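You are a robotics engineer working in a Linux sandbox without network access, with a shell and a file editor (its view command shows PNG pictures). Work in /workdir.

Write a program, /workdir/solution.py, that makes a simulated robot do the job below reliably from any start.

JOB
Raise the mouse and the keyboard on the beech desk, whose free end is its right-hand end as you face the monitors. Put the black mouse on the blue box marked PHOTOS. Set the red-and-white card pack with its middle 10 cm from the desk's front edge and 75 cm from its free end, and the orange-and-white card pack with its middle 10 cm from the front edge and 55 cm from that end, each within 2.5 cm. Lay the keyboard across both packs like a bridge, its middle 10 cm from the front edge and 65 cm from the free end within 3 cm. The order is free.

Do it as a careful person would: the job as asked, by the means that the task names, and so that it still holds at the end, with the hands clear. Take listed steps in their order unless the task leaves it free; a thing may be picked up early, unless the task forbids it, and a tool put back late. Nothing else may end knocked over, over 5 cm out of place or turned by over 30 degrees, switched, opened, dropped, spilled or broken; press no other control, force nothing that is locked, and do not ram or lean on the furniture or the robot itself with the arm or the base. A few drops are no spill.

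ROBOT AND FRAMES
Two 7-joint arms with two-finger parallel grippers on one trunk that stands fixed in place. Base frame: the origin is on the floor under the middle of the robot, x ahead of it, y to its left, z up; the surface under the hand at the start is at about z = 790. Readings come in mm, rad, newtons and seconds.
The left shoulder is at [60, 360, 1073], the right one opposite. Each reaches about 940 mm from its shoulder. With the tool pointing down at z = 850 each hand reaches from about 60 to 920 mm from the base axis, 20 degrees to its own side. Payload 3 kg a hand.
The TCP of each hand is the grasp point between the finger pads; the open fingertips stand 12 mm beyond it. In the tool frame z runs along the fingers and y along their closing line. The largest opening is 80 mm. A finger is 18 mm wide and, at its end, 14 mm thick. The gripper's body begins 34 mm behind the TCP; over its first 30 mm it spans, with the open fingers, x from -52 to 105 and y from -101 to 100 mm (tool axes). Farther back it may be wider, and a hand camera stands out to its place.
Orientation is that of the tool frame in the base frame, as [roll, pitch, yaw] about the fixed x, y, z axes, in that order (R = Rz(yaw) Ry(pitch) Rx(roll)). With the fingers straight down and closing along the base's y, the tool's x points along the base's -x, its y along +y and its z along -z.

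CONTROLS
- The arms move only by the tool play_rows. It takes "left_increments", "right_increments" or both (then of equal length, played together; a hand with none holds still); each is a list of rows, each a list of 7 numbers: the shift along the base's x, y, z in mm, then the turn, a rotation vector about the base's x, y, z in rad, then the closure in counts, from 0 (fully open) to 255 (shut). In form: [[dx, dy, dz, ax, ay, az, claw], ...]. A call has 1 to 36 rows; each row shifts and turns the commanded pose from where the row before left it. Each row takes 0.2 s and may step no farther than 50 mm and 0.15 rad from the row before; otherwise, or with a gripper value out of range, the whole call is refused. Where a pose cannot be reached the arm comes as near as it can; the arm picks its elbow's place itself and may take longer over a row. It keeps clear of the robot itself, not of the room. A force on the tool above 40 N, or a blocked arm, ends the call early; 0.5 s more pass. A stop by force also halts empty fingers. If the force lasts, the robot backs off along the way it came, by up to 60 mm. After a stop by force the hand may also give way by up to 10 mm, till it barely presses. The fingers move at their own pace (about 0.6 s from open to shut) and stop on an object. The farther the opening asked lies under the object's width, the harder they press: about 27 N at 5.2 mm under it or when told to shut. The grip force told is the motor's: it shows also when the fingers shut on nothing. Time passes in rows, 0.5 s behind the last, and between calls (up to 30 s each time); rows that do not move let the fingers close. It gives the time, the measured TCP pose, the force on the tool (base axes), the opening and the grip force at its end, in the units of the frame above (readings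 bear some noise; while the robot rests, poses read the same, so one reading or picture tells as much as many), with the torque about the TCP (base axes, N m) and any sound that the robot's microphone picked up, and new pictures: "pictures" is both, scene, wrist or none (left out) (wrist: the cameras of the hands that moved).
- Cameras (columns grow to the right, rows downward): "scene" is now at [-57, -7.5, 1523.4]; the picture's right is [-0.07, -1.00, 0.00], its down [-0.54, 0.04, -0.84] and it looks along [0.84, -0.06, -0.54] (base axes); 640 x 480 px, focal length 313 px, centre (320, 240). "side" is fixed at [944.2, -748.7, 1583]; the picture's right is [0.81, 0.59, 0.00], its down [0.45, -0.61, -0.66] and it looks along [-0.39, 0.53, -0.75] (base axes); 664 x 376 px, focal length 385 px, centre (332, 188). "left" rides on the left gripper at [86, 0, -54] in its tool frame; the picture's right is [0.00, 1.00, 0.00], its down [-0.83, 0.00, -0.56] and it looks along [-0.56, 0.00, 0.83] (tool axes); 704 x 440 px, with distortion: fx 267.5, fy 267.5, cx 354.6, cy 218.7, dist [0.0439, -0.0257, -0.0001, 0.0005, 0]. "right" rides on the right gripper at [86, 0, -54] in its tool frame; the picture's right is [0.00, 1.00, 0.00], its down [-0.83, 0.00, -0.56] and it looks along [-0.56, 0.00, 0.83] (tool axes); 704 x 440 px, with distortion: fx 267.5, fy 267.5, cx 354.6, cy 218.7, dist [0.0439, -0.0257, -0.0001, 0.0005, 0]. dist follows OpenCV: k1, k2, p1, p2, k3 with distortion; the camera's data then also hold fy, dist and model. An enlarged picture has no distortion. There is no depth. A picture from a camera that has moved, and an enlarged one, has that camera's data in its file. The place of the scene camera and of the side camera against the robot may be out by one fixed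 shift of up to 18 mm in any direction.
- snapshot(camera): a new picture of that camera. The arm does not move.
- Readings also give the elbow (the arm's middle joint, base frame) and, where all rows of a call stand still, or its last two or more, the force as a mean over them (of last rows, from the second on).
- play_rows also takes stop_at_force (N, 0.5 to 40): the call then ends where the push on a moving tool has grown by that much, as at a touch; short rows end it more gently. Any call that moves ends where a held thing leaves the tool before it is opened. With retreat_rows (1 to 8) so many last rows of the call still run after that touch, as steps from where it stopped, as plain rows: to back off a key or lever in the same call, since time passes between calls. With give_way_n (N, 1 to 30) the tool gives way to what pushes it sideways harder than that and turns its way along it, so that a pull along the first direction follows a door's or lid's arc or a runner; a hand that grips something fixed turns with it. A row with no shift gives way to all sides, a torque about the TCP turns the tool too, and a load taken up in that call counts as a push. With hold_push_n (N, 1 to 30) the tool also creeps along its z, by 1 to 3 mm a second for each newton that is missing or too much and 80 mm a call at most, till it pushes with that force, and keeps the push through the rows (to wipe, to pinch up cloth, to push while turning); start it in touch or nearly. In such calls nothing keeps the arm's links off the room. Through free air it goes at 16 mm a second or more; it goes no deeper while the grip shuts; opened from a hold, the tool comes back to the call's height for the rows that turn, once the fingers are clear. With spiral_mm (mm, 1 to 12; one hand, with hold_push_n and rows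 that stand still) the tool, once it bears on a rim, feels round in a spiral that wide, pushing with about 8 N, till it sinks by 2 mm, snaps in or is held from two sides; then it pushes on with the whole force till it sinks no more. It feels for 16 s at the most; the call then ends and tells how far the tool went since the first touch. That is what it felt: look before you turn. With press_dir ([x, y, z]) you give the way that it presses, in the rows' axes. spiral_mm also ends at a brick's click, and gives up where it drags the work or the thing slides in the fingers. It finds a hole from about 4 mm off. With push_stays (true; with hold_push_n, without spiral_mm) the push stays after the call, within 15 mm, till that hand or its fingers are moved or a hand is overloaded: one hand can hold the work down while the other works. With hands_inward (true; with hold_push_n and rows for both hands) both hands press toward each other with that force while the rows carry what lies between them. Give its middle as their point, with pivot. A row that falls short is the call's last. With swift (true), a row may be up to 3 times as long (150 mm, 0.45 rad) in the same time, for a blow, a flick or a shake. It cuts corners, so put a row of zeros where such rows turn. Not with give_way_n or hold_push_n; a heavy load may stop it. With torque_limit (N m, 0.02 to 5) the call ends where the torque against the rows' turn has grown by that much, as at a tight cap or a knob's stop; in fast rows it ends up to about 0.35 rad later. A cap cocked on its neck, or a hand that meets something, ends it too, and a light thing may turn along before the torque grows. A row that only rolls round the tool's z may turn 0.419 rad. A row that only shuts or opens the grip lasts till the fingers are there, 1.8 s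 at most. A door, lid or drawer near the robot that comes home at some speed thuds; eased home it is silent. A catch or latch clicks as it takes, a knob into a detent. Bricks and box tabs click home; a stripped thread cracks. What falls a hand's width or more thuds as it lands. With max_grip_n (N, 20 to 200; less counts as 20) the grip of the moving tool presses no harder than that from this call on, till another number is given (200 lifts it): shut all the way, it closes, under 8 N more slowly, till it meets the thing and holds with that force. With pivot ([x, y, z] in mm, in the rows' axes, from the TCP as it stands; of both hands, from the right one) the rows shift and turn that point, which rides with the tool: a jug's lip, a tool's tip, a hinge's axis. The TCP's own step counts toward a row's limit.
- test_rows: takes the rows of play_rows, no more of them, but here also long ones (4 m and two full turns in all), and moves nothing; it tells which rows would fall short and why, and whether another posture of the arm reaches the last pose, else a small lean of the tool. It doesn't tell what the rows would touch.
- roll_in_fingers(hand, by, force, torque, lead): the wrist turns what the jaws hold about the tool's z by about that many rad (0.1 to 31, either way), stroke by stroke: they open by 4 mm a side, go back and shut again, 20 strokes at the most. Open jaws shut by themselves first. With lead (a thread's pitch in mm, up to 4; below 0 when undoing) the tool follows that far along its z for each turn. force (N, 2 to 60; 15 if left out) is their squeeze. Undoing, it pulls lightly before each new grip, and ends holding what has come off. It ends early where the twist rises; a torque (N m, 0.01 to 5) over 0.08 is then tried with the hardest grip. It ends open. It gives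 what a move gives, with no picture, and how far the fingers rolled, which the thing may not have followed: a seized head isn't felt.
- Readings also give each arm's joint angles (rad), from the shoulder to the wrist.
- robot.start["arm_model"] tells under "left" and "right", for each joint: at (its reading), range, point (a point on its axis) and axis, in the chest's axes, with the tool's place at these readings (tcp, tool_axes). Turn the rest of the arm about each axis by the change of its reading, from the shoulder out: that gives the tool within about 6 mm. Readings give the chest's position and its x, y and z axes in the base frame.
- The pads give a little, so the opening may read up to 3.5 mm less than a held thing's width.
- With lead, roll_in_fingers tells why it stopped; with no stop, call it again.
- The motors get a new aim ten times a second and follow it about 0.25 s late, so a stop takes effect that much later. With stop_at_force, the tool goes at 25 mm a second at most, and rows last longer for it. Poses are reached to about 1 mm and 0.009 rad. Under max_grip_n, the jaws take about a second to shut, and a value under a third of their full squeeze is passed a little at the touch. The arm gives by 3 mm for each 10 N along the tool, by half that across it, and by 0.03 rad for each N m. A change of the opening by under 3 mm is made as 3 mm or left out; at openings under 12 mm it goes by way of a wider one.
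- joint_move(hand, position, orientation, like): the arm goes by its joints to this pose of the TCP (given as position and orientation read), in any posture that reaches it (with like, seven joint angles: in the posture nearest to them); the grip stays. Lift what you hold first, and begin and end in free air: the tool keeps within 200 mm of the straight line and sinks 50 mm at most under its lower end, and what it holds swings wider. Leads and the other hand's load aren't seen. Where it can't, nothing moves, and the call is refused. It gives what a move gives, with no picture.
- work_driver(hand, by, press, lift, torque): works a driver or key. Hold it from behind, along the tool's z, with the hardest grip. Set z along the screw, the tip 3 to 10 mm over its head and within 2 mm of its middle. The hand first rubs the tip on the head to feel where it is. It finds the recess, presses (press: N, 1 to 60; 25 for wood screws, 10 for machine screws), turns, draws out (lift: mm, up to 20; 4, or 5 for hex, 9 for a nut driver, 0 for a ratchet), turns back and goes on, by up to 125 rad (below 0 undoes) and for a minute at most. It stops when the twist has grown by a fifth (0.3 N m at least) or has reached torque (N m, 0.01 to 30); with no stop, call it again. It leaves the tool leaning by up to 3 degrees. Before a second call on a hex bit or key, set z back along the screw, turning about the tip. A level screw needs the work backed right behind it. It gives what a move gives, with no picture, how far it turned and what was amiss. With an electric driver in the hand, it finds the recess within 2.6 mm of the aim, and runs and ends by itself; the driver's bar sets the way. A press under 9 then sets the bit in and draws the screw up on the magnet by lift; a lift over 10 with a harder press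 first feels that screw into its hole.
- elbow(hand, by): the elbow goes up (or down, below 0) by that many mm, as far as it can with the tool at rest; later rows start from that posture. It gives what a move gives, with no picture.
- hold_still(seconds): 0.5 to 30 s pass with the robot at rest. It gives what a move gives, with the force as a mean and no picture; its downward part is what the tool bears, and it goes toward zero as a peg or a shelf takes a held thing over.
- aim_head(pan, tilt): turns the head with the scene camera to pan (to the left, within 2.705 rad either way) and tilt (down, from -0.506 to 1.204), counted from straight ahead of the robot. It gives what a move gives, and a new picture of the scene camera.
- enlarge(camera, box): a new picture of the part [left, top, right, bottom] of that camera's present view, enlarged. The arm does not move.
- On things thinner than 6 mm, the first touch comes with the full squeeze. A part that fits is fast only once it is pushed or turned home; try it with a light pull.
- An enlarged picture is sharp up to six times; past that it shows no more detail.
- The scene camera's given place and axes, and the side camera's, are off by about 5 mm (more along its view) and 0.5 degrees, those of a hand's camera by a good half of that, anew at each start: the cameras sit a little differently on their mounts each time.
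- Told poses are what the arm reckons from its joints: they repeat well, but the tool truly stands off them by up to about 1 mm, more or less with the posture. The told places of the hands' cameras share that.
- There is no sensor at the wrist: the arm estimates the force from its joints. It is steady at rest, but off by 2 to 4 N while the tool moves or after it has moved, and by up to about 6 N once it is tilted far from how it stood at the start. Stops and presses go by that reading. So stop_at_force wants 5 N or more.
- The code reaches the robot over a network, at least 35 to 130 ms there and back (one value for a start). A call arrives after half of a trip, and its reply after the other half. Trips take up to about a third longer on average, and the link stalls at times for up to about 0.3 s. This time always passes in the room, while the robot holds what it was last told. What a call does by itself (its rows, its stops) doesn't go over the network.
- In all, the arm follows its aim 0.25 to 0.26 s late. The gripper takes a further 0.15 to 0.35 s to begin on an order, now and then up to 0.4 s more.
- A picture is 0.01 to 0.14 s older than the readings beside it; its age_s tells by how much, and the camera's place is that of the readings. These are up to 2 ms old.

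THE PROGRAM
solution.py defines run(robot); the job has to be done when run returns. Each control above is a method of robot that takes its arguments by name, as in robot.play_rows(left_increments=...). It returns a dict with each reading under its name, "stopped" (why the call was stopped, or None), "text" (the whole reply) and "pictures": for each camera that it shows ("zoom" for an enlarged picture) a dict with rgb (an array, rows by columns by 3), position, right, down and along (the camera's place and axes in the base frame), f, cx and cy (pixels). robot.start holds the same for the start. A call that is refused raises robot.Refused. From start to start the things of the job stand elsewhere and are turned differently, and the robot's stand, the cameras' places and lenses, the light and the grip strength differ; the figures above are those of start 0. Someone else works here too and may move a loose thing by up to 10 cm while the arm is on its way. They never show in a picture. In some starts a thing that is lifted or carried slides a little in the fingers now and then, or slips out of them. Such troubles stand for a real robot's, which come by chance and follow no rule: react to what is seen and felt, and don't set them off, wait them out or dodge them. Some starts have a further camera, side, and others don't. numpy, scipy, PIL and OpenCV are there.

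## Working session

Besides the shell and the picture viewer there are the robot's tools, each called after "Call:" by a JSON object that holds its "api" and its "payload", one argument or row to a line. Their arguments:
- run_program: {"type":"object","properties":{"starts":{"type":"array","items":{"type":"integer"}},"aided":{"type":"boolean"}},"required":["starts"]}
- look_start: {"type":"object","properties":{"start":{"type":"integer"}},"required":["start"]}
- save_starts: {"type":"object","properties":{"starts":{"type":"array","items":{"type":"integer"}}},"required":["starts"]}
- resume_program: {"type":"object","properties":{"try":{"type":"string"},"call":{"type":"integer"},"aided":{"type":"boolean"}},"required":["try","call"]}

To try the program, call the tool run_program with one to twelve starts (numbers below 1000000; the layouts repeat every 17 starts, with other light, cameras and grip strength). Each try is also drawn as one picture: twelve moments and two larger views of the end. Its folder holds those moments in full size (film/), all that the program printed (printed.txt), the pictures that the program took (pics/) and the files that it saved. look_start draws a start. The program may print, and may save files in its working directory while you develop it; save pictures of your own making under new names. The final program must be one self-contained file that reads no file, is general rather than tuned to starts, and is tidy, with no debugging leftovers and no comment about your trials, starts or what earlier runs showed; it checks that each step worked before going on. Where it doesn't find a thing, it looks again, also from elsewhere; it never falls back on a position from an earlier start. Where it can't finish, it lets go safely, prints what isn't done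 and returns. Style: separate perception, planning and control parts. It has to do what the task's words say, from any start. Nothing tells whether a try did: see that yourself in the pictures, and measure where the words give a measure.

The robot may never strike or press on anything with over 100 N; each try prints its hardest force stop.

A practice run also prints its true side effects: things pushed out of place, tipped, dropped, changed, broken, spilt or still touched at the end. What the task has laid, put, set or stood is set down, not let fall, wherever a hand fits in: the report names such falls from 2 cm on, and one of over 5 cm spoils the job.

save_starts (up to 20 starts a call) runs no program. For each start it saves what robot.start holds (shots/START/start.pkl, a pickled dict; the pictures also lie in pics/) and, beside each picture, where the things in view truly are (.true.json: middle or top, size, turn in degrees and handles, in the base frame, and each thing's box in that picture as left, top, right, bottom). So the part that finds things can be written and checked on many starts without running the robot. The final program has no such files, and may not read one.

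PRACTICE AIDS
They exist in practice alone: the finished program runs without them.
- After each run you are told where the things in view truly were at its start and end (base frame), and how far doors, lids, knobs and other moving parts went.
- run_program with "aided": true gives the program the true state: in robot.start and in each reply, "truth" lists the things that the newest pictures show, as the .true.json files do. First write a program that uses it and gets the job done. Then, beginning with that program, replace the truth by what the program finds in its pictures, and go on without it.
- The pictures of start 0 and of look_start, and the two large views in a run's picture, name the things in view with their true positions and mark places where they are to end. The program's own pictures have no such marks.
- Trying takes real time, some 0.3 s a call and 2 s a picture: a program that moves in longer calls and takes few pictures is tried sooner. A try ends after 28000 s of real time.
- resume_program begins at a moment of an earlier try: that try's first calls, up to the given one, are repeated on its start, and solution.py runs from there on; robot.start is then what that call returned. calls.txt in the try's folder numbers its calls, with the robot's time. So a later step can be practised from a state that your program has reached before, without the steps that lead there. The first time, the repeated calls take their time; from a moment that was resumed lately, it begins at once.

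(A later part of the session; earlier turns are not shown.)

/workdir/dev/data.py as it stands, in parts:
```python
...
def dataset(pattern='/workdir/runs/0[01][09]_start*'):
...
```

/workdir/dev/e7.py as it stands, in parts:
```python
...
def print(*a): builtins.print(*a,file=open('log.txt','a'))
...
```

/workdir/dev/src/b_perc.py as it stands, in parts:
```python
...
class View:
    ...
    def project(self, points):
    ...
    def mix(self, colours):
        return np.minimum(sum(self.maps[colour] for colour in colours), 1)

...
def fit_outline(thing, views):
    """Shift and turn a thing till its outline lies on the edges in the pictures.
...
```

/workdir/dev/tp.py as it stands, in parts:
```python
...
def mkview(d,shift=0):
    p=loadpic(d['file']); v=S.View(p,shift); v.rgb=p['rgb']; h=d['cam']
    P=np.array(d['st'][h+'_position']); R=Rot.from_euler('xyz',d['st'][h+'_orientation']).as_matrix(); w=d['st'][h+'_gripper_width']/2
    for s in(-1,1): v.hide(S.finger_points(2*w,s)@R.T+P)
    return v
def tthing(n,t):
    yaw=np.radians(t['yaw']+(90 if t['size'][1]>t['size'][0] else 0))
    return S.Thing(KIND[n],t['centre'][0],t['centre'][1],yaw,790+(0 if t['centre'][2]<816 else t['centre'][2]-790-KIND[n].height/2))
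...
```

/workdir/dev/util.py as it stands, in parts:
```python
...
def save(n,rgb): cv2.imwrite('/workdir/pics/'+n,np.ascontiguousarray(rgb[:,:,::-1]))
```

```bash
cd /workdir/dev && cat src/c_plan.py && cat src/d_ctrl.py
```

```text
# ---------------------------------------------------------------------------------------------
# Planning
# ---------------------------------------------------------------------------------------------

GOALS = {RED: (100, 750), ORANGE: (100, 550), KEYBOARD: (100, 650)}   # from front edge, from free end
CLOSE_ENOUGH = {RED: 13, ORANGE: 13, KEYBOARD: 18, MOUSE: 18}
FULL_OPENING = 80
CARRY_HEIGHT = 12
OVERFLY_GAP = 7
OPEN_DEPTH = 215        # the desk is uncluttered up to so far from its front edge
CLAMP_ROLL = math.radians(10)
CLAMP_HEIGHT = 18       # of the tools over the keyboard's underside
CLAMP_REACH = 230       # from the keyboard's middle to a tool whose finger bears on its end
CLAMP_GAP = 13


def gaps(points, thing):
    """Level distance of points from a thing's footprint (below 0 inside), and height over its top."""
    own, kind = np.abs(thing.to_own(points)), thing.kind
    beyond = own[..., :2] - [kind.length / 2, kind.width / 2]
    if kind is MOUSE:
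        radius = np.hypot(own[..., 0] / (kind.length / 2), own[..., 1] / (kind.width / 2))
        level = np.hypot(own[..., 0], own[..., 1]) * (1 - 1 / np.maximum(radius, 1e-6))
    else:
        level = np.linalg.norm(np.maximum(beyond, 0), axis=-1) + np.minimum(beyond.max(-1), 0)
    top = np.where(beyond[..., 0] < -12, thing.base + KEY_TOP, thing.top + 3) if kind is KEYBOARD else thing.top
    return level, points[..., 2] - top


def clearance(points, things):
    """The least distance of points from the things; below 0 where they enter one."""
    least = math.inf
    for thing in things:
        level, above = gaps(points, thing)
        outside = np.hypot(np.maximum(level, 0), np.maximum(above, 0))
        least = min(least, np.where(outside > 0, outside, np.maximum(level, above)).min())
    return least


def underside(thing):
    kind = thing.kind
    points = lattice(np.linspace(-1, 1, 9), np.linspace(-1, 1, 7), (0,))
    if kind is MOUSE:
        points = points[np.hypot(points[:, 0], points[:, 1]) <= 1.05]
    return thing.to_base(points * [kind.length / 2, kind.width / 2, 0])


def others(things, kind):
    return [thing for thing in things.values() if thing.kind is not kind]


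def goal_of(kind, desk, things):
    if kind is MOUSE:
        box = things[BOX]
        return Thing(MOUSE, box.x, box.y, box.yaw, box.top)
    base = DESK_Z + (RED.height if kind is KEYBOARD else 0)
    return Thing(kind, *desk.point(*GOALS[kind]), desk.yaw + math.pi / 2, base)


def in_place(kind, desk, things):
    if kind not in things or (kind is MOUSE and BOX not in things):
        return False
    thing, goal = things[kind], goal_of(kind, desk, things)
    off = thing.change(goal) if kind is KEYBOARD else thing.distance(goal)
    return thing.raised == goal.raised and off <= CLOSE_ENOUGH[kind]


def hand_for(thing, desk):
    return "left" if desk.measure(thing.xy)[1] > GOALS[KEYBOARD][1] else "right"


@dataclass(frozen=True)
class Grip:
    """How a hand holds a thing across its width; the thing's yaw is then the hand's."""
    lean: float
    shift: float    # of the tool along the thing's length
    height: float   # of the tool over the thing's underside
    opening: float

    def pose(self, thing):
        return Pose(thing.to_base([self.shift, 0, self.height]), pointing_down(thing.yaw, self.lean))

    def held(self, kind, pose):
        """The thing in a hand that has this pose."""
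        yaw = math.atan2(-pose.axes[0, 1], pose.axes[1, 1])
        x, y, base = pose.position - turn("z", yaw) @ [self.shift, 0, self.height]
        return Thing(kind, x, y, yaw, base)

    def room(self, thing, obstacles):
        """The least gap round the open hand on its way to or from the thing."""
        swept = [self.pose(thing).backed(back).to_base(hand_points(self.opening)) for back in (0, 15, 30)]
        return min(clearance(np.vstack(swept), obstacles), (self.opening - thing.kind.width) / 2 + 1)


def facings(thing, hand):
    """The thing with each yaw that the hand's wrist can take over it, the easier first."""
    easiest = -SIDE[hand] * math.radians(25)
    yaw = nearest_turn(thing.yaw, easiest)
    yaws = [yaw] + [other for other in (yaw - math.pi, yaw + math.pi) if abs(other - easiest) < 2.1]
    return [replace(thing, yaw=yaw) for yaw in yaws]


def grip_choices(hand, thing, goal, obstacles):
    """Ways (grip, thing, goal) to take a thing and to let go of it at its goal, the best first."""
    if thing.kind is MOUSE:
        grips = product(np.radians([20, 10, 0]), (0, -8, 8), (21, 24), (80, 75))
    else:
        grips = product((0.0,), (0, -12, 12, -24, 24, -33, 33), (15,), (80, 75))
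    choices = []
    for grip in (Grip(*values) for values in grips):
        starts = [(grip.room(place, obstacles), rank, place) for rank, place in enumerate(facings(thing, hand))]
        ends = [(grip.room(place, obstacles), rank, place) for rank, place in enumerate(facings(goal, hand))]
        for (room_a, rank_a, start), (room_b, rank_b, end) in product(starts, ends):
            room = min(room_a, room_b)
            awkward = rank_a + rank_b + abs(end.yaw - start.yaw) / 2 + abs(grip.shift) / 10 - 10 * grip.lean
            if room > 1:
                choices.append((min(room, 7) - awkward, grip, start, end))
    return [choice[1:] for choice in sorted(choices, key=lambda choice: -choice[0])]


def carry_path(grip, start, end, desk, obstacles):
    """Tool poses that carry a thing as low as they safely can, ending just over its goal."""
    stops = [start]
    depth, along = desk.measure(start.xy)
    if depth > OPEN_DEPTH and start.distance(end) > 60:
        x, y = desk.point(OPEN_DEPTH, along)
        stops.append(replace(start, x=x, y=y))
    stops.append(end)
    places = [replace(start, base=DESK_Z)]
    for a, b in zip(stops, stops[1:]):
        count = math.ceil(max(a.distance(b) / 18, abs(b.yaw - a.yaw) / 0.1, 1))
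        places += [Thing(a.kind, *values) for values in
                   np.linspace([a.x, a.y, a.yaw], [b.x, b.y, b.yaw], count + 1)[1:]]
    lifts = []
    for place in places:
        points = np.vstack([underside(place), grip.pose(place).to_base(hand_points(place.kind.width))])
        lift = CARRY_HEIGHT
        for level, above in (gaps(points, obstacle) for obstacle in obstacles):
            lift = max(lift, np.max(OVERFLY_GAP - above[level < 4 + 0.1 * place.distance(start)], initial=0))
        lifts.append(lift)
    path = []
    for i in range(len(places) - 1):
        lift = max(lifts[max(i - 1, 0):i + 3])
        path += [grip.pose(places[i]).lifted(lift), grip.pose(places[i + 1]).lifted(lift)]
    return path


def clamp_poses(keyboard, gap):
    """Both tools at the keyboard's ends, their fingers leaning inward and so far off them."""
    yaw = nearest_turn(keyboard.yaw - math.pi / 2, 0)
    return {hand: Pose(replace(keyboard, yaw=yaw).to_base([0, SIDE[hand] * (CLAMP_REACH + gap), CLAMP_HEIGHT]),
                       pointing_down(yaw, roll=-SIDE[hand] * CLAMP_ROLL)) for hand in HANDS}


def clamp_room(keyboard, goal, obstacles):
    """The least gap round both hands as they take the keyboard to its goal and let go of it."""
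    start, end = clamp_poses(keyboard, CLAMP_GAP), clamp_poses(goal, CLAMP_GAP)
    poses = list(start.values())
    for hand, share in product(HANDS, np.linspace(0, 1, 9)):
        shift = (start[hand].position - end[hand].position) * [share, share, 0]
        poses.append(end[hand].shifted(shift))
    return clearance(np.vstack([pose.to_base(hand_points(0)) for pose in poses]), obstacles)


def parking_place(desk, things, views):
    """A bare spot near the desk's free end where the mouse can wait, or None."""
    def room(place):
        points = underside(place)
        bare = np.mean(np.max([view.sample(view.mix(("wood", "white")) * view.clear, view.project(points)[None])
                               for view in views], 0))
        return clearance(points, others(things, MOUSE)) if bare > 0.9 else 0

    places = [Thing(MOUSE, *desk.point(depth, along), desk.yaw)
              for depth, along in product(range(190, 80, -25), range(210, 70, -25))]
    best = max(places, key=lambda place: min(room(place), 70))
    return best if room(best) > 30 else None


def open_steps(desk, things, views):
    """The goals that can be worked toward now, in the order to try them."""
    todo = [kind for kind in (ORANGE, RED, MOUSE, KEYBOARD) if kind in things and not in_place(kind, desk, things)]
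    keyboard = things.get(KEYBOARD)
    steps = [goal_of(kind, desk, things) for kind in PACKS
             if kind in todo and not (keyboard and keyboard.covers(things[kind].xy))]
    if MOUSE not in things or BOX not in things:
        return steps
    perch = goal_of(MOUSE, desk, things)
    if KEYBOARD not in todo:
        return steps + [perch] * (MOUSE in todo)
    bridge = goal_of(KEYBOARD, desk, things)
    perch_in_way = clamp_room(keyboard, bridge, [perch]) < 10
    mouse_in_way = clamp_room(keyboard, bridge, [things[MOUSE]]) < (5 if things[MOUSE].raised else 10)
    if MOUSE in todo and not perch_in_way:
        steps.append(perch)
    if mouse_in_way and perch_in_way:
        steps.append(parking_place(desk, things, views))
    if not mouse_in_way and all(in_place(kind, desk, things) for kind in PACKS):
        steps.append(bridge)
    return [step for step in steps if step]


# ---------------------------------------------------------------------------------------------
# Control
# ---------------------------------------------------------------------------------------------

MAX_ROWS = 36
SHUT = 255
GRIP_FORCE = 20
TOUCH_FORCE = 6
CLAMP_FORCE = 26
HOVER = 110             # from a grip back to where the hand looks at the thing
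NEAR = 45               # and to where it takes a last look
LOOK_Z = 1100
TRAVEL_Z = 905


class Arms:
    """Moves the two hands and keeps the newest readings."""

    def __init__(self, robot):
        self.robot = robot
        self.reading = robot.start
        self.claw = {hand: 0 for hand in HANDS}
        self.camera_shift = {hand: 0.0 for hand in HANDS}

    def pose(self, hand):
        return Pose(np.array(self.reading[f"{hand}_position"], float),
                    Rotation.from_euler("xyz", self.reading[f"{hand}_orientation"]).as_matrix())

    def opening(self, hand):
        return self.reading[f"{hand}_gripper_width"]

    def view(self, hand):
        """What the hand's camera shows now, without the hand's own fingers."""
        picture = (self.reading.get("pictures") or {}).get(hand)
        view = View(picture or self.robot.snapshot(camera=hand)["pictures"][hand], self.camera_shift[hand])
        for side in (-1, 1):
            view.hide(self.pose(hand).to_base(finger_points(self.opening(hand), side)))
        return view

    def rows(self, hand, path, step, turn_step=0.12):
        rows, here = [], self.pose(hand)
        for pose in path:
            shift = pose.position - here.position
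            swing = Rotation.from_matrix(pose.axes @ here.axes.T).as_rotvec()
            count = math.ceil(max(np.linalg.norm(shift) / step, np.linalg.norm(swing) / turn_step) - 1e-6)
            rows += [[*map(float, np.r_[shift, swing] / count), self.claw[hand]] for _ in range(count)]
            here = pose
        return rows

    def still(self, hand, count=1):
        return [[0.0] * 6 + [self.claw[hand]]] * count

    def play(self, rows, **options):
        self.reading = self.robot.play_rows(**{f"{hand}_increments": rows[hand] for hand in rows}, **options)
        return self.reading["stopped"]

    def travel(self, paths, step=30, look=False, **options):
        """Take each hand through its poses; gives why that was stopped, or None."""
        rows = {hand: self.rows(hand, path, step) for hand, path in paths.items()}
        count = max(1, *map(len, rows.values()))
        rows = {hand: own + self.still(hand, count - len(own)) for hand, own in rows.items()}
        for first in range(0, count, MAX_ROWS):
            if look and first + MAX_ROWS >= count:
                options["pictures"] = "wrist"
            stopped = self.play({hand: own[first:first + MAX_ROWS] for hand, own in rows.items()}, **options)
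            if stopped:
                return stopped
        return None

    def go(self, paths, **options):
        """Travel where nothing should be in the way."""
        stopped = self.travel(paths, **options)
        if stopped:
            raise Setback(f"a move was stopped: {stopped}")
        for hand, path in paths.items():
            if np.linalg.norm(self.pose(hand).position - path[-1].position) > 8:
                raise Setback(f"the {hand} hand fell short")

    def feel(self, poses, step=5, slack=3.0):
        """Move gently till the hands touch something; gives how far they are from the poses."""
        left = math.inf
        for _ in range(3):
            stopped = self.travel({hand: [pose] for hand, pose in poses.items()}, step, stop_at_force=TOUCH_FORCE)
            before, left = left, max(np.linalg.norm(self.pose(hand).position - pose.position)
                                     for hand, pose in poses.items())
            if not stopped or left < slack or before - left < 3:
                break
        return left

    def reaches(self, hand, path):
        reply = self.robot.test_rows(**{f"{hand}_increments": self.rows(hand, path, 100, 0.5)})
        return not any("short" in key for key in reply)

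    def set_opening(self, hand, opening):
        """Takes effect with the hand's next rows."""
        self.claw[hand] = round(SHUT * (1 - opening / FULL_OPENING))

    def work_fingers(self, hands, opening):
        for hand in hands:
            self.set_opening(hand, opening)
        self.play({hand: self.still(hand) for hand in hands}, max_grip_n=GRIP_FORCE)

    def holds(self, hand, kind):
        return self.claw[hand] == SHUT and kind.width - 9 < self.opening(hand) < kind.width + 5

    def withdraw(self):
        """Back each hand off its work to a height where it is clear of everything."""
        paths = {}
        for hand in HANDS:
            pose = self.pose(hand)
            if pose.position[2] < TRAVEL_Z:
                paths[hand] = [pose.backed((TRAVEL_Z + 10 - pose.position[2]) / -pose.axes[2, 2])]
        if paths:
            self.travel(paths, step=20)


class OneHandMove:
    """Takes a pack or the mouse to its goal."""

    def __init__(self, arms, desk, things, goal):
        self.arms, self.desk, self.things, self.goal = arms, desk, things, goal
        self.kind = goal.kind
        self.hand = hand_for(things[self.kind], desk)
        self.grip = None

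    def run(self):
        thing = self.approach()
        self.take(thing)
        try:
            self.carry(thing)
        finally:
            self.set_down()

    def choose_grip(self, thing):
        for grip, start, end in grip_choices(self.hand, thing, self.goal, others(self.things, self.kind))[:12]:
            path = [grip.pose(start).backed(HOVER), grip.pose(start), grip.pose(end)]
            if self.arms.reaches(self.hand, path):
                self.grip, self.goal = grip, end
                return start
        raise Setback(f"there is no room to grip the {self.kind.name}")

    def look_from(self, thing, distance):
        self.arms.set_opening(self.hand, self.grip.opening)
        self.arms.go({self.hand: [self.grip.pose(thing).backed(distance)]}, look=True)
        return [self.arms.view(self.hand)]

    def approach(self):
        """Bring the open fingers just over the thing, following it if it is not where it was."""
        thing = self.things[self.kind]
        for _ in range(6):
            thing = self.choose_grip(thing)
            seen = find_near(thing, self.look_from(thing, HOVER), others(self.things, self.kind))
            if not seen:
                raise Setback(f"the {self.kind.name} is not under the hand")
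            thing, off = replace(seen, yaw=nearest_turn(seen.yaw, thing.yaw)), thing.change(seen)
            if off > 12:
                continue
            seen = follow(thing, self.look_from(thing, NEAR))
            if seen and thing.change(seen) < 4:
                return seen
            self.arms.withdraw()
        raise Setback(f"the {self.kind.name} does not keep its place")

    def take(self, thing):
        if self.arms.feel({self.hand: self.grip.pose(thing)}) > 4:
            raise Setback(f"the hand met something on its way down to the {self.kind.name}")
        self.arms.work_fingers([self.hand], 0)
        if not self.arms.holds(self.hand, self.kind):
            self.arms.work_fingers([self.hand], self.grip.opening)
            raise Setback(f"the fingers missed the {self.kind.name}")

    def carry(self, thing):
        """Bring the thing over its goal, correcting for how it and the box are seen to lie there."""
        for _ in range(3):
            path = carry_path(self.grip, thing, self.goal, self.desk, others(self.things, self.kind))
            self.arms.go({self.hand: path}, step=20, look=True)
            if not self.arms.holds(self.hand, self.kind):
                raise Setback(f"the {self.kind.name} slipped out of the fingers")
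            view = self.arms.view(self.hand)
            thing = self.grip.held(self.kind, self.arms.pose(self.hand))
            seen = follow(thing, [view]) or thing
            self.grip = replace(self.grip, shift=self.grip.shift - thing.to_own([*seen.xy, 0])[0])
            thing = self.grip.held(self.kind, self.arms.pose(self.hand))
            if self.goal.raised:
                view.hide(thing.to_base(self.kind.shape))
                self.aim_at_box(view)
            if thing.distance(self.goal) < 8:
                return
        raise Setback(f"the {self.kind.name} could not be brought over its goal")

    def aim_at_box(self, view):
        box = follow(self.things[BOX], [view]) or find_near(self.things[BOX], [view])
        if not box:
            raise Setback("the box is no longer in view")
        self.things[BOX] = box
        self.goal = replace(self.goal, x=box.x, y=box.y, yaw=nearest_turn(box.yaw, self.goal.yaw))

    def set_down(self):
        """Lower what the hand still holds till it rests on what lies below, and let go."""
        if self.arms.holds(self.hand, self.kind):
            here = self.grip.held(self.kind, self.arms.pose(self.hand))
            self.arms.feel({self.hand: self.grip.pose(replace(here, base=self.goal.base - 6))}, step=4, slack=10)
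            if self.arms.pose(self.hand).position[2] < self.goal.base + self.grip.height - 5:
                self.arms.feel({self.hand: self.grip.pose(replace(here, base=DESK_Z - 6))}, step=4, slack=10)
        self.arms.work_fingers([self.hand], self.grip.opening)


class KeyboardMove:
    """Takes the keyboard to its goal, clamped between the backs of the shut fingers."""

    def __init__(self, arms, things, goal):
        self.arms, self.things, self.goal = arms, things, goal
        self.span = 2 * CLAMP_REACH

    def run(self):
        keyboard = self.approach()
        try:
            self.clamp()
            self.carry(keyboard)
        finally:
            self.let_go()

    def views(self):
        return [self.arms.view(hand) for hand in HANDS]

    def go_over(self, keyboard, back, height):
        shift = turn("z", nearest_turn(keyboard.yaw - math.pi / 2, 0)) @ [-back, 0, height]
        self.arms.go({hand: [pose.shifted(shift)] for hand, pose in clamp_poses(keyboard, CLAMP_GAP).items()},
                     look=True)

    def approach(self):
        """Lower the hands beside the keyboard's ends, following it if it is not where it was."""
        keyboard = self.things[KEYBOARD]
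        self.arms.work_fingers(HANDS, 0)
        for _ in range(6):
            self.go_over(keyboard, 20, HOVER)
            seen = find_near(keyboard, self.views())
            if not seen:
                raise Setback("the keyboard is not under the hands")
            keyboard, off = seen, keyboard.change(seen)
            if off > 12:
                continue
            if clamp_room(keyboard, self.goal, [self.things[BOX], self.things[MOUSE]]) < 2:
                raise Setback("there is no room for the hands at the keyboard's ends")
            self.go_over(keyboard, 0, NEAR)
            seen = follow(keyboard, self.views())
            if seen and keyboard.change(seen) < 7:
                if self.arms.feel(clamp_poses(keyboard, CLAMP_GAP)) > 4:
                    raise Setback("a hand met something on its way down to the keyboard")
                return keyboard
            self.arms.withdraw()
        raise Setback("the keyboard does not keep its place")

    def between(self):
        """The middle between the tools, and the way from the right one to the left one."""
        left, right = (self.arms.pose(hand).position for hand in HANDS)
        return (left + right) / 2, left - right

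    def shift(self, shift, count, yaw=0.0):
        """Move what is clamped; checks that it is still there, and gives the weight on the hands."""
        rows = [[*map(float, np.divide(shift, count)), 0.0, 0.0, yaw / count, SHUT]] * count
        rows = rows + self.arms.still("left", 3)
        stopped = self.arms.play({hand: rows for hand in HANDS}, hands_inward=True, hold_push_n=CLAMP_FORCE,
                                 push_stays=True, pivot=[float(v) for v in self.between()[1] / 2])
        if stopped:
            raise Setback(f"moving the keyboard was stopped: {stopped}")
        if np.linalg.norm(self.between()[1]) < self.span - 8:
            raise Setback("the keyboard is not between the hands")
        return -sum(self.arms.reading[f"{hand}_mean force"][2] for hand in HANDS)

    def clamp(self):
        self.shift([0, 0, 0], 15)
        span = np.linalg.norm(self.between()[1])
        if span > self.span + 8:
            raise Setback("the hands did not reach the keyboard's ends")
        self.span = span

    def carry(self, keyboard):
        self.shift([0, 0, self.goal.base - keyboard.base + 14], 9)
        for _ in range(8):
            middle, across = self.between()
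            way = self.goal.xy - middle[:2]
            yaw = nearest_turn(self.goal.yaw - math.atan2(across[1], across[0]), 0)
            count = math.ceil(max(np.linalg.norm(way), abs(yaw) * CLAMP_REACH) / 10)
            share = min(1, 9 / count)
            self.shift([*(way * share), 0], min(count, 9), yaw * share)
            if share == 1:
                break
        self.shift([0, 0, self.goal.base + CLAMP_HEIGHT - 6 - self.between()[0][2]], 7)

    def let_go(self):
        across = self.between()[1]
        outward = 25 * across / np.linalg.norm(across)
        self.arms.travel({hand: [self.arms.pose(hand).shifted(SIDE[hand] * outward)] for hand in HANDS}, step=5)


class Job:
    """Surveys, decides and acts until every thing is in its place."""

    TRIES = 5

    def __init__(self, robot):
        self.arms = Arms(robot)
        self.desk = None
        self.things = {}
        self.views = []

    def look(self, places, z=LOOK_Z, yaw=0.0):
        """Views of both hand cameras from over the given places."""
        self.arms.withdraw()
        for hand in HANDS:
            self.arms.set_opening(hand, FULL_OPENING)
        self.arms.travel({hand: [Pose(np.r_[place, z], pointing_down(yaw))] for hand, place in zip(HANDS, places)},
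                         look=True)
        return [self.arms.view(hand) for hand in HANDS]

    def look_over_desk(self, depth=70, alongs=(880, 290), z=LOOK_Z):
        return self.look([self.desk.point(depth, along) for along in alongs], z, self.desk.yaw)

    def find_desk(self):
        """Find the desk from close to the robot, then measure it from right over its front edge."""
        for x, y in ((520, 300), (420, 450), (600, 200)):
            views = self.look([(x, y), (x, -y)])
            self.desk = find_desk(views)
            if self.desk:
                break
        else:
            raise Setback("the desk's corner was not found")
        for hand in HANDS:
            pictures = [reading["pictures"].get(hand) for reading in (self.arms.robot.start, self.arms.reading)]
            self.arms.camera_shift[hand] = camera_shift([picture for picture in pictures if picture])
        self.desk = find_desk(self.look_over_desk()) or self.desk

    def survey(self):
        """Find all things, from further places if some are missing."""
        found = {}
        for outlook in ({}, {"depth": 150, "alongs": (1000, 400)}, {"alongs": (700, 150), "z": LOOK_Z + 80}):
            self.views = self.look_over_desk(**outlook)
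            found = {**find_things(self.views, self.desk, self.things), **found}
            if len(found) == 5:
                break
        self.things = found

    def work(self):
        self.find_desk()
        tries = Counter()
        while True:
            self.survey()
            steps = [goal for goal in open_steps(self.desk, self.things, self.views) if tries[goal.kind] < self.TRIES]
            if not steps:
                return
            goal = steps[0]
            tries[goal.kind] += 1
            try:
                if goal.kind is KEYBOARD:
                    KeyboardMove(self.arms, self.things, goal).run()
                else:
                    OneHandMove(self.arms, self.desk, self.things, goal).run()
            except Setback as setback:
                print(f"Looking again: {setback}.")

    def unfinished(self):
        return [kind.name for kind in (ORANGE, RED, MOUSE, KEYBOARD)
                if not (self.desk and in_place(kind, self.desk, self.things))]


def run(robot):
    job = Job(robot)
    try:
        job.work()
    except (Setback, robot.Refused) as trouble:
        print(f"Giving up: {trouble}.")
        job.arms.withdraw()
    unfinished = job.unfinished()
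    print(f"Not done: {', '.join(unfinished)}." if unfinished else "Done: the mouse and the keyboard are raised.")
```

```bash
cd /workdir/dev; cat build.sh; cat devlog.py
```

```text
#!/bin/bash
cd /workdir/dev; cat src/*.py > sol.py
if [ "$1" = dev ]; then cat sol.py devlog.py > ../solution.py; elif [ "$1" = final ]; then cp sol.py ../solution.py; fi


# ---- dev logging (not part of the final program) ----
import pickle as _pk, time as _tm, traceback as _tb
_run = run
def _log(*a): print(*a, file=open('log.txt', 'a'))
class _Rob:
    NAMES = {'computer mouse': 'mouse', 'photo box': 'box', 'beech desk': 'desk', 'keyboard': 'keyboard', 'flash card pack': 'pack'}
    def __init__(s, r):
        s.r = r; s.start = r.start; s.Refused = r.Refused; s.K = {}; s.rec = []; s.st = r.start; s.n = 0; s.see('start', {}, r.start)
    def __getattr__(s, name):
        def call(**kw):
            st = getattr(s.r, name)(**kw); s.n += 1
            if name == 'test_rows': _log(' test', [k for k in st if 'short' in k])
            else: s.see(name, kw, st)
            return st
        return call
    def see(s, name, kw, st):
        if 'left_position' in st: s.st = st
        hs = [h for h in HANDS if h + '_increments' in kw]
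        _log('#%d %s t=%.1f' % (s.n, name, s.st['time_s']), *['%s n%d %s w%.0f F%s' % (h[0], len(kw[h + '_increments']), np.round(st[h + '_position'], 1), st[h + '_gripper_width'], st.get(h + '_mean force', st[h + '_wrist_force'])) for h in hs],
             [k for k in kw if 'incr' not in k and k not in ('pivot', 'hold_push_n', 'push_stays')], st.get('stopped') or '')
        for l in st.get('text', '').split('\n'):
            if 'sound' in l or 'heard' in l: _log('!! SOUND', l)
        packs = [t for t in st.get('truth', []) if t['name'] == 'flash card pack']
        for t in st.get('truth', []):
            n = s.NAMES.get(t['name'])
            if not n: continue
            if n == 'pack':
                d = [u for u in s.start['truth'] if u['name'] == 'beech desk'][0]['top']
                n = 'red' if t['centre'][1] > d[1] - 180 else 'orange'
            if n != 'desk' and n in s.K:
                a = s.K[n]
                if np.linalg.norm(np.array(a['centre']) - t['centre']) > 2 or abs(a['yaw'] - t['yaw']) > 2 or abs(a['tilt'] - t['tilt']) > 2:
                    _log('   moved', n, a['centre'], a['yaw'], '->', t['centre'], t['yaw'], 'tilt', t['tilt'])
            s.K[n] = t
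        if st.get('pictures'):
            s.rec.append(({k: v for k, v in s.st.items() if k not in ('pictures', 'text', 'truth', 'arm_model')}, {c: {k: v for k, v in p.items() if k != 'rgb'} for c, p in st['pictures'].items()}, dict(s.K), None))
            _pk.dump(s.rec, open('rec.pkl', 'wb'))
def run(robot):
    R = _Rob(robot); g = globals()
    short = {ORANGE: 'orange', RED: 'red', BOX: 'box', MOUSE: 'mouse', KEYBOARD: 'keyboard'}
    def desc(t):
        if t is None: return 'None'
        k = R.K.get(short[t.kind]); e = ''
        if k:
            y = math.radians(k['yaw'] + (90 if k['size'][1] > k['size'][0] else 0))
            e = ' err(%.1f %.1f %.1f)' % (t.x - k['centre'][0], t.y - k['centre'][1], math.degrees(nearest_turn(t.yaw, y) - y))
        return '%s(%.1f %.1f %.0f z%.0f)%s' % (short[t.kind], t.x, t.y, math.degrees(t.yaw), t.base, e)
    def wrap(name, fmt):
        f = g[name]
        def w(*a, **k):
            r = f(*a, **k); m = fmt(r, *a)
            if m: _log('  ', name, m)
            return r
        g[name] = w
    last = {}
    def lp(r, *a): last['sc'] = [round(float(s), 2) for _, s in r]
    wrap('likely_places', lp)
    wrap('fit_outline', lambda r, *a: desc(r[0]) + ' sup %.2f' % r[1] + ' sc %s' % last.pop('sc', ''))
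    wrap('find_desk', lambda r, *a: r and '%.1f %.1f %.1f' % (r.x, r.y, math.degrees(r.yaw)) + (' true %s' % (np.array(R.K['desk']['top'][:2]) - [350, 830]) if 'desk' in R.K else ''))
    wrap('find_things', lambda r, *a: ' '.join(desc(t) for t in r.values()))
    wrap('open_steps', lambda r, *a: str([desc(t).split(' err')[0] for t in r]))
    wrap('loneness', lambda r, *a: '%.2f' % r)
    wrap('camera_shift', lambda r, *a: '%.1f' % r)
    wrap('grip_choices', lambda r, *a: '%d %s' % (len(r), r and (['%.2f' % v for v in r[0][0].__dict__.values()], round(math.degrees(r[0][1].yaw)), round(math.degrees(r[0][2].yaw)), 'room %.1f' % r[0][0].room(r[0][1], a[3]))))
    wrap('clamp_room', lambda r, *a: '%.1f' % r)
    init = Setback.__init__
    Setback.__init__ = lambda s, *a: (init(s, *a), _log('!! SETBACK', *a))[0]
    try: _run(R)
    except Exception: _log(_tb.format_exc()); raise
```

```bash
cd /workdir/dev && cat t11.py; cat t12.py; cat tp.py; cat data.py; ls /workdir/runs
```

```text
# all view types: true fits, wrong fits (start shifted), desk
from tp import *
import sys
D=dataset(sys.argv[1]); rows={}; rng=np.random.default_rng(0)
def add(tag,n,g,vs,known=(),coarse=True):
    r=[np.nan]*2
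    if coarse:
        c=[(S.fit_outline(t,vs),sc) for t,sc in S.likely_places(g.kind,vs,g.base,g.xy-130,g.xy+130)]
        m=[(sc*su*(max(S.loneness(t,vs,known),.5) if n=='mouse' and g.base<800 else 1),t.distance(g)<15) for (t,su),sc in c]
        r=[max([a for a,ok in m if ok],default=0),max([a for a,ok in m if not ok],default=0)]
    t,su=S.fit_outline(S.replace(g,x=g.x+2,y=g.y-2),vs); wrong=0
    for d in([35,0,0],[-35,0,0],[0,30,0]):
        x,y,_=g.to_base(d); w,ws=S.fit_outline(S.replace(g,x=x,y=y),vs)
        if w.distance(g)>12: wrong=max(wrong,ws)
    rows.setdefault(n+' '+tag,[]).append([*err(t,g),su,wrong,*r])
    if su<0.5 or r[0]<r[1]+0.1: print('weak',run,i,n,tag,round(su,2),np.round(r,2))
for run in sorted({d['run'] for d in D}):
    ds=[d for d in D if d['run']==run and d['cam']!='scene']; done=set()
    if run=='012_start100': ds=[d for d in ds if d['i']<4]
    sh={h:S.camera_shift([loadpic(d['file']) for d in ds if d['i']<=1 and d['cam']==h]) for h in('left','right')}
    for i in sorted({d['i'] for d in ds}):
        dd=[d for d in ds if d['i']==i]; K=dd[0]['K']; st=dd[0]['st']; h=dd[0]['cam']; P=np.array(st[h+'_position']); w=st[h+'_gripper_width']
        if i==0: continue
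        G={n:tthing(n,K[n]) for n in KIND}; V=lambda:[mkview(d,sh[d['cam']]) for d in dd]
        if len(dd)==2 and P[2]>1050:
            if i<3:
                k=S.find_desk(V()); rows.setdefault('desk%d'%i,[]).append([k.x-K['desk']['top'][0]+350,k.y-K['desk']['top'][1]+830,np.degrees(k.yaw),1,0,1,0])
            for n,g in G.items():
                key=(n,tuple(np.round(g.xy,-1)),n=='box' and G['mouse'].raised)
                if i<2 or key in done or (n in('red','orange') and G['keyboard'].raised): continue
                done.add(key); vs=V(); under=n=='box' and G['mouse'].raised
                if under: [v.hide(G['mouse'].to_base(S.MOUSE.shape)) for v in vs]
                add('survey'+' up'*g.raised+' under'*under,n,g,vs,[G['keyboard'],G['box']],not under)
        elif len(dd)==2:
            if P[2]//100 not in done: add('hover' if P[2]>900 else 'near','keyboard',G['keyboard'],V(),coarse=P[2]>900)
            done.add(P[2]//100)
        else:
            n=min(('red','orange','mouse'),key=lambda n:np.linalg.norm(G[n].xy-P[:2])); g=G[n]
            if w>70: add('hover' if P[2]-g.base>90 else 'near',n,g,V(),[G['keyboard'],G['box']],P[2]-g.base>90)
            elif w>55:
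                g=S.replace(g,base=K[n]['centre'][2]-g.kind.height/2); vs=V(); add('held',n,g,vs,coarse=False)
                if g.base>830: vs[0].hide(g.to_base(g.kind.shape)); add('at set-down','box',G['box'],vs)
np.set_printoptions(precision=1,suppress=True,linewidth=170)
for k,v in sorted(rows.items()): v=np.array(v); print('%-20s %2d'%(k,len(v)),'mean',v.mean(0)[:3],'max',abs(v).max(0)[:3],'sup>=%.2f wrong<=%.2f | merit>=%.2f false<=%.2f'%(v[:,3].min(),v[:,4].max(),v[:,5].min(),v[:,6].max()))
from tp import *
D=dataset('/workdir/runs/01[12]_start*'); ims=[]
for run,i,n in(('011_start6',2,'box'),('012_start101',2,'box'),('012_start101',16,'box'),('012_start101',7,'orange'),('012_start100',2,'orange'),('012_start107',2,'orange')):
    dd=[d for d in D if d['run']==run and d['i']==i and d['cam']!='scene']; vs=[mkview(d) for d in dd]; g=tthing(n,dd[0]['K'][n]); t,s=S.fit_outline(g,vs); print(run,i,s)
    v=[v for v,d in zip(vs,dd) if d['cam']=='right'][0]; u=v.project([g.x,g.y,810]).astype(int)
    a=np.hstack([x[u[1]-60:u[1]+60,u[0]-80:u[0]+80] for x in(draw(v,[t]),np.dstack([v.mix(g.kind.colours)*255]*3).astype(np.uint8))]); ims.append(cv2.resize(a,None,fx=2.2,fy=2.2))
save('m.png',np.vstack([np.hstack(ims[i:i+2]) for i in(0,2,4)]))
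from data import *
import sol as S, sys, time
from scipy.spatial.transform import Rotation as Rot
KIND={'orange':S.ORANGE,'red':S.RED,'box':S.BOX,'mouse':S.MOUSE,'keyboard':S.KEYBOARD}
def mkview(d,shift=0):
    p=loadpic(d['file']); v=S.View(p,shift); v.rgb=p['rgb']; h=d['cam']
    P=np.array(d['st'][h+'_position']); R=Rot.from_euler('xyz',d['st'][h+'_orientation']).as_matrix(); w=d['st'][h+'_gripper_width']/2
    for s in(-1,1): v.hide(S.finger_points(2*w,s)@R.T+P)
    return v
def tthing(n,t):
    yaw=np.radians(t['yaw']+(90 if t['size'][1]>t['size'][0] else 0))
    return S.Thing(KIND[n],t['centre'][0],t['centre'][1],yaw,790+(0 if t['centre'][2]<816 else t['centre'][2]-790-KIND[n].height/2))
def draw(v,things,cols=((0,255,0),(255,0,255))):
    im=v.rgb.copy()
    for t,c in zip(things,cols):
        if t is None: continue
        for q in v.project(S.outline(v,t.to_base(t.kind.shape))[0]): cv2.circle(im,(int(q[0]),int(q[1])),1,c,-1)
    return im
def err(t,g): return np.array([t.x-g.x,t.y-g.y,np.degrees(S.nearest_turn(t.yaw,g.yaw)-g.yaw)])
def classpic(v):
    m=v.maps; col={'red':(255,0,0),'blue':(0,0,255),'orange':(255,160,0),'white':(255,255,255),'black':(0,200,0),'wood':(80,60,40)}
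    return np.clip(sum(m[k][...,None]*np.array(c) for k,c in col.items())*(0.4+0.6*v.clear[...,None]),0,255).astype(np.uint8)
if __name__=='__main__':
    D=dataset()
    F=lambda r,f:[d for d in D if d['file'].endswith(f'{r}/pics/{f}.png')][0]
    ims=[classpic(mkview(F('010_start1',f))) for f in('001_left','001_right','002_right','003_right','028_right','029_right')]
    save('m.png',np.vstack([np.hstack(ims[i:i+2]) for i in(0,2,4)]))
    for run in sorted({d['run'] for d in D}):
        ds=[d for d in D if d['run']==run and d['i']==1 and d['cam']!='scene']; vs=[mkview(d) for d in ds]; K=ds[0]['K']
        fx,fy=K['desk']['top'][0]-350,K['desk']['top'][1]-830; out=[]; t0=time.time()
        for n in KIND:
            r=S.find(KIND[n],vs,(fx,fy),(fx+430,fy+1200)); g=tthing(n,K[n])
            out.append(n[0]+(' none' if r is None else '(%.0f %.0f %.0f|%.2f %.2f)'%(*err(r[1],g),r[2],r[3])))
        print(run[4:],*out,'%.1fs'%(time.time()-t0))
from util import *
import os
def dataset(pattern='/workdir/runs/0[01][09]_start*'):
    out=[]
    for d in sorted(glob.glob(pattern)):
        if not os.path.exists(d+'/rec.pkl'): continue
        rec=pickle.load(open(d+'/rec.pkl','rb'))
        files={c:sorted(glob.glob(f'{d}/pics/*_{c}.png')) for c in('left','right','scene')}
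        idx={c:0 for c in files}
        for i,(st,pics,K,held) in enumerate(rec):
            for c,p in pics.items():
                if c not in files: continue
                f=files[c][idx[c]]; idx[c]+=1
                assert np.allclose(json.load(open(f[:-4]+'.json'))['position'],p['position'],atol=.2),(f,)
                K=dict(K)
                if '009_' in d and st['time_s']>31: K.pop('red',0);K.pop('orange',0)
                out.append(dict(run=d.split('/')[-1],i=i,cam=c,file=f,st=st,K=K,held=held))
    return out
def frame(t):
    a=np.radians(t['yaw']); return np.array(t['centre'],float),np.array([[np.cos(a),-np.sin(a),0],[np.sin(a),np.cos(a),0],[0,0,1]])
002_start0
003_start0
004_start0
005_start0
006_start0
007_start0
008_start0
009_start2
009_start3
009_start4
009_start7
010_start1
010_start10
010_start5
010_start6
010_start8
010_start9
011_start1
011_start6
012_start100
012_start101
012_start102
012_start107
012_start113
012_start116
```

```bash
cd /workdir/dev && cat > t13.py <<'E'
from tp import *
D=dataset('/workdir/runs/01[12]_start*'); ims=[]
for run,i,n in(('011_start6',2,'box'),('012_start101',2,'box'),('012_start101',16,'box'),('012_start107',2,'box'),('012_start113',2,'box'),('012_start116',2,'box')):
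    dd=[d for d in D if d['run']==run and d['i']==i and d['cam']!='scene']; vs=[mkview(d) for d in dd]; g=tthing(n,dd[0]['K'][n]); t,s=S.fit_outline(g,vs); print(run,i,s)
    v=[v for v,d in zip(vs,dd) if d['cam']=='right'][0]; u=v.project([g.x,g.y,810]).astype(int)
    a=np.hstack([x[u[1]-60:u[1]+60,u[0]-80:u[0]+80] for x in(v.rgb,np.dstack([v.mix(g.kind.colours)*255]*3).astype(np.uint8))]); ims.append(cv2.resize(a,None,fx=2.2,fy=2.2))
save('m.png',np.vstack([np.hstack(ims[i:i+2]) for i in(0,2,4)]))
E
./build.sh; python t13.py; cat util.py | head -40
```

```text
011_start6 2 0.4959328142248569
012_start101 2 0.44038772222895733
012_start101 16 0.40668110342180036
012_start107 2 0.8238938392039695
012_start113 2 0.9248069369724682
012_start116 2 0.952834454903687
import json,pickle,glob,numpy as np,cv2
def load(s): return pickle.load(open(f'/workdir/shots/{s}/start.pkl','rb'))
def truth(s):
    T={}
    for f in glob.glob(f'/workdir/shots/{s}/pics/*.true.json'):
        for t in json.load(open(f))['things']:
            n=t['name']
            if n=='flash card pack': n='red' if t['centre'][1]>50 else 'orange'
            n={'computer mouse':'mouse','photo box':'box','beech desk':'desk'}.get(n,n)
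            T[n]=t
    return T
def loadpic(path):
    p=json.load(open(path[:-4]+'.json'))
    p={k:(np.array(v) if isinstance(v,list) else v) for k,v in p.items()}
    p['rgb']=cv2.imread(path)[:,:,::-1].copy(); return p
def proj(p,X):
    X=np.asarray(X,float); d=X-p['position']
    z=d@p['along']; x=d@p['right']/z; y=d@p['down']/z
    if 'dist' in p:
        k1,k2,p1,p2,k3=p['dist']; r2=x*x+y*y; g=1+k1*r2+k2*r2**2+k3*r2**3
        x,y=x*g+2*p1*x*y+p2*(r2+2*x*x),y*g+p1*(r2+2*y*y)+2*p2*x*y
    return np.stack([p['f']*x+p['cx'],p.get('fy',p['f'])*y+p['cy']],-1)
def ray(p,uv):
    uv=np.asarray(uv,float).reshape(-1,1,2)
    K=np.array([[p['f'],0,p['cx']],[0,p.get('fy',p['f']),p['cy']],[0,0,1]])
    n=cv2.undistortPoints(uv,K,np.array(p.get('dist',np.zeros(5)),float)).reshape(-1,2)
    return n[:,:1]*p['right']+n[:,1:]*p['down']+p['along']
def onz(p,uv,z):
    r=ray(p,uv); return p['position']+r*((z-p['position'][2])/r[:,2:])
def tri(obs):
    A=np.zeros((3,3));b=np.zeros(3)
    for p,uv in obs:
        r=ray(p,uv)[0]; r/=np.linalg.norm(r); M=np.eye(3)-np.outer(r,r); A+=M; b+=M@p['position']
    return np.linalg.solve(A,b)
def ortho(p,z,xr=(480,1120),yr=(-720,560),s=1.0):
    xs=np.arange(xr[1],xr[0],-s); ys=np.arange(yr[1],yr[0],-s)
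    X,Y=np.meshgrid(xs,ys,indexing='ij'); P=np.stack([X,Y,np.full_like(X,z)],-1)
    uv=proj(p,P).astype(np.float32)
    d=P-p['position']; zz=d@p['along']; r2=((d@p['right'])**2+(d@p['down'])**2)/zz**2
    uv[(zz<0)|(r2>2.8)]=-10
```

View /workdir/dev/m.png

```text
The path /workdir/dev/m.png does not exist. Please provide a valid path.
```

```bash
cd /workdir/dev && grep -n "def save" -A3 util.py; ls /workdir/*.png /tmp/*.png 2>/dev/null
```

```text
42:def save(n,rgb): cv2.imwrite('/workdir/pics/'+n,np.ascontiguousarray(rgb[:,:,::-1]))
```

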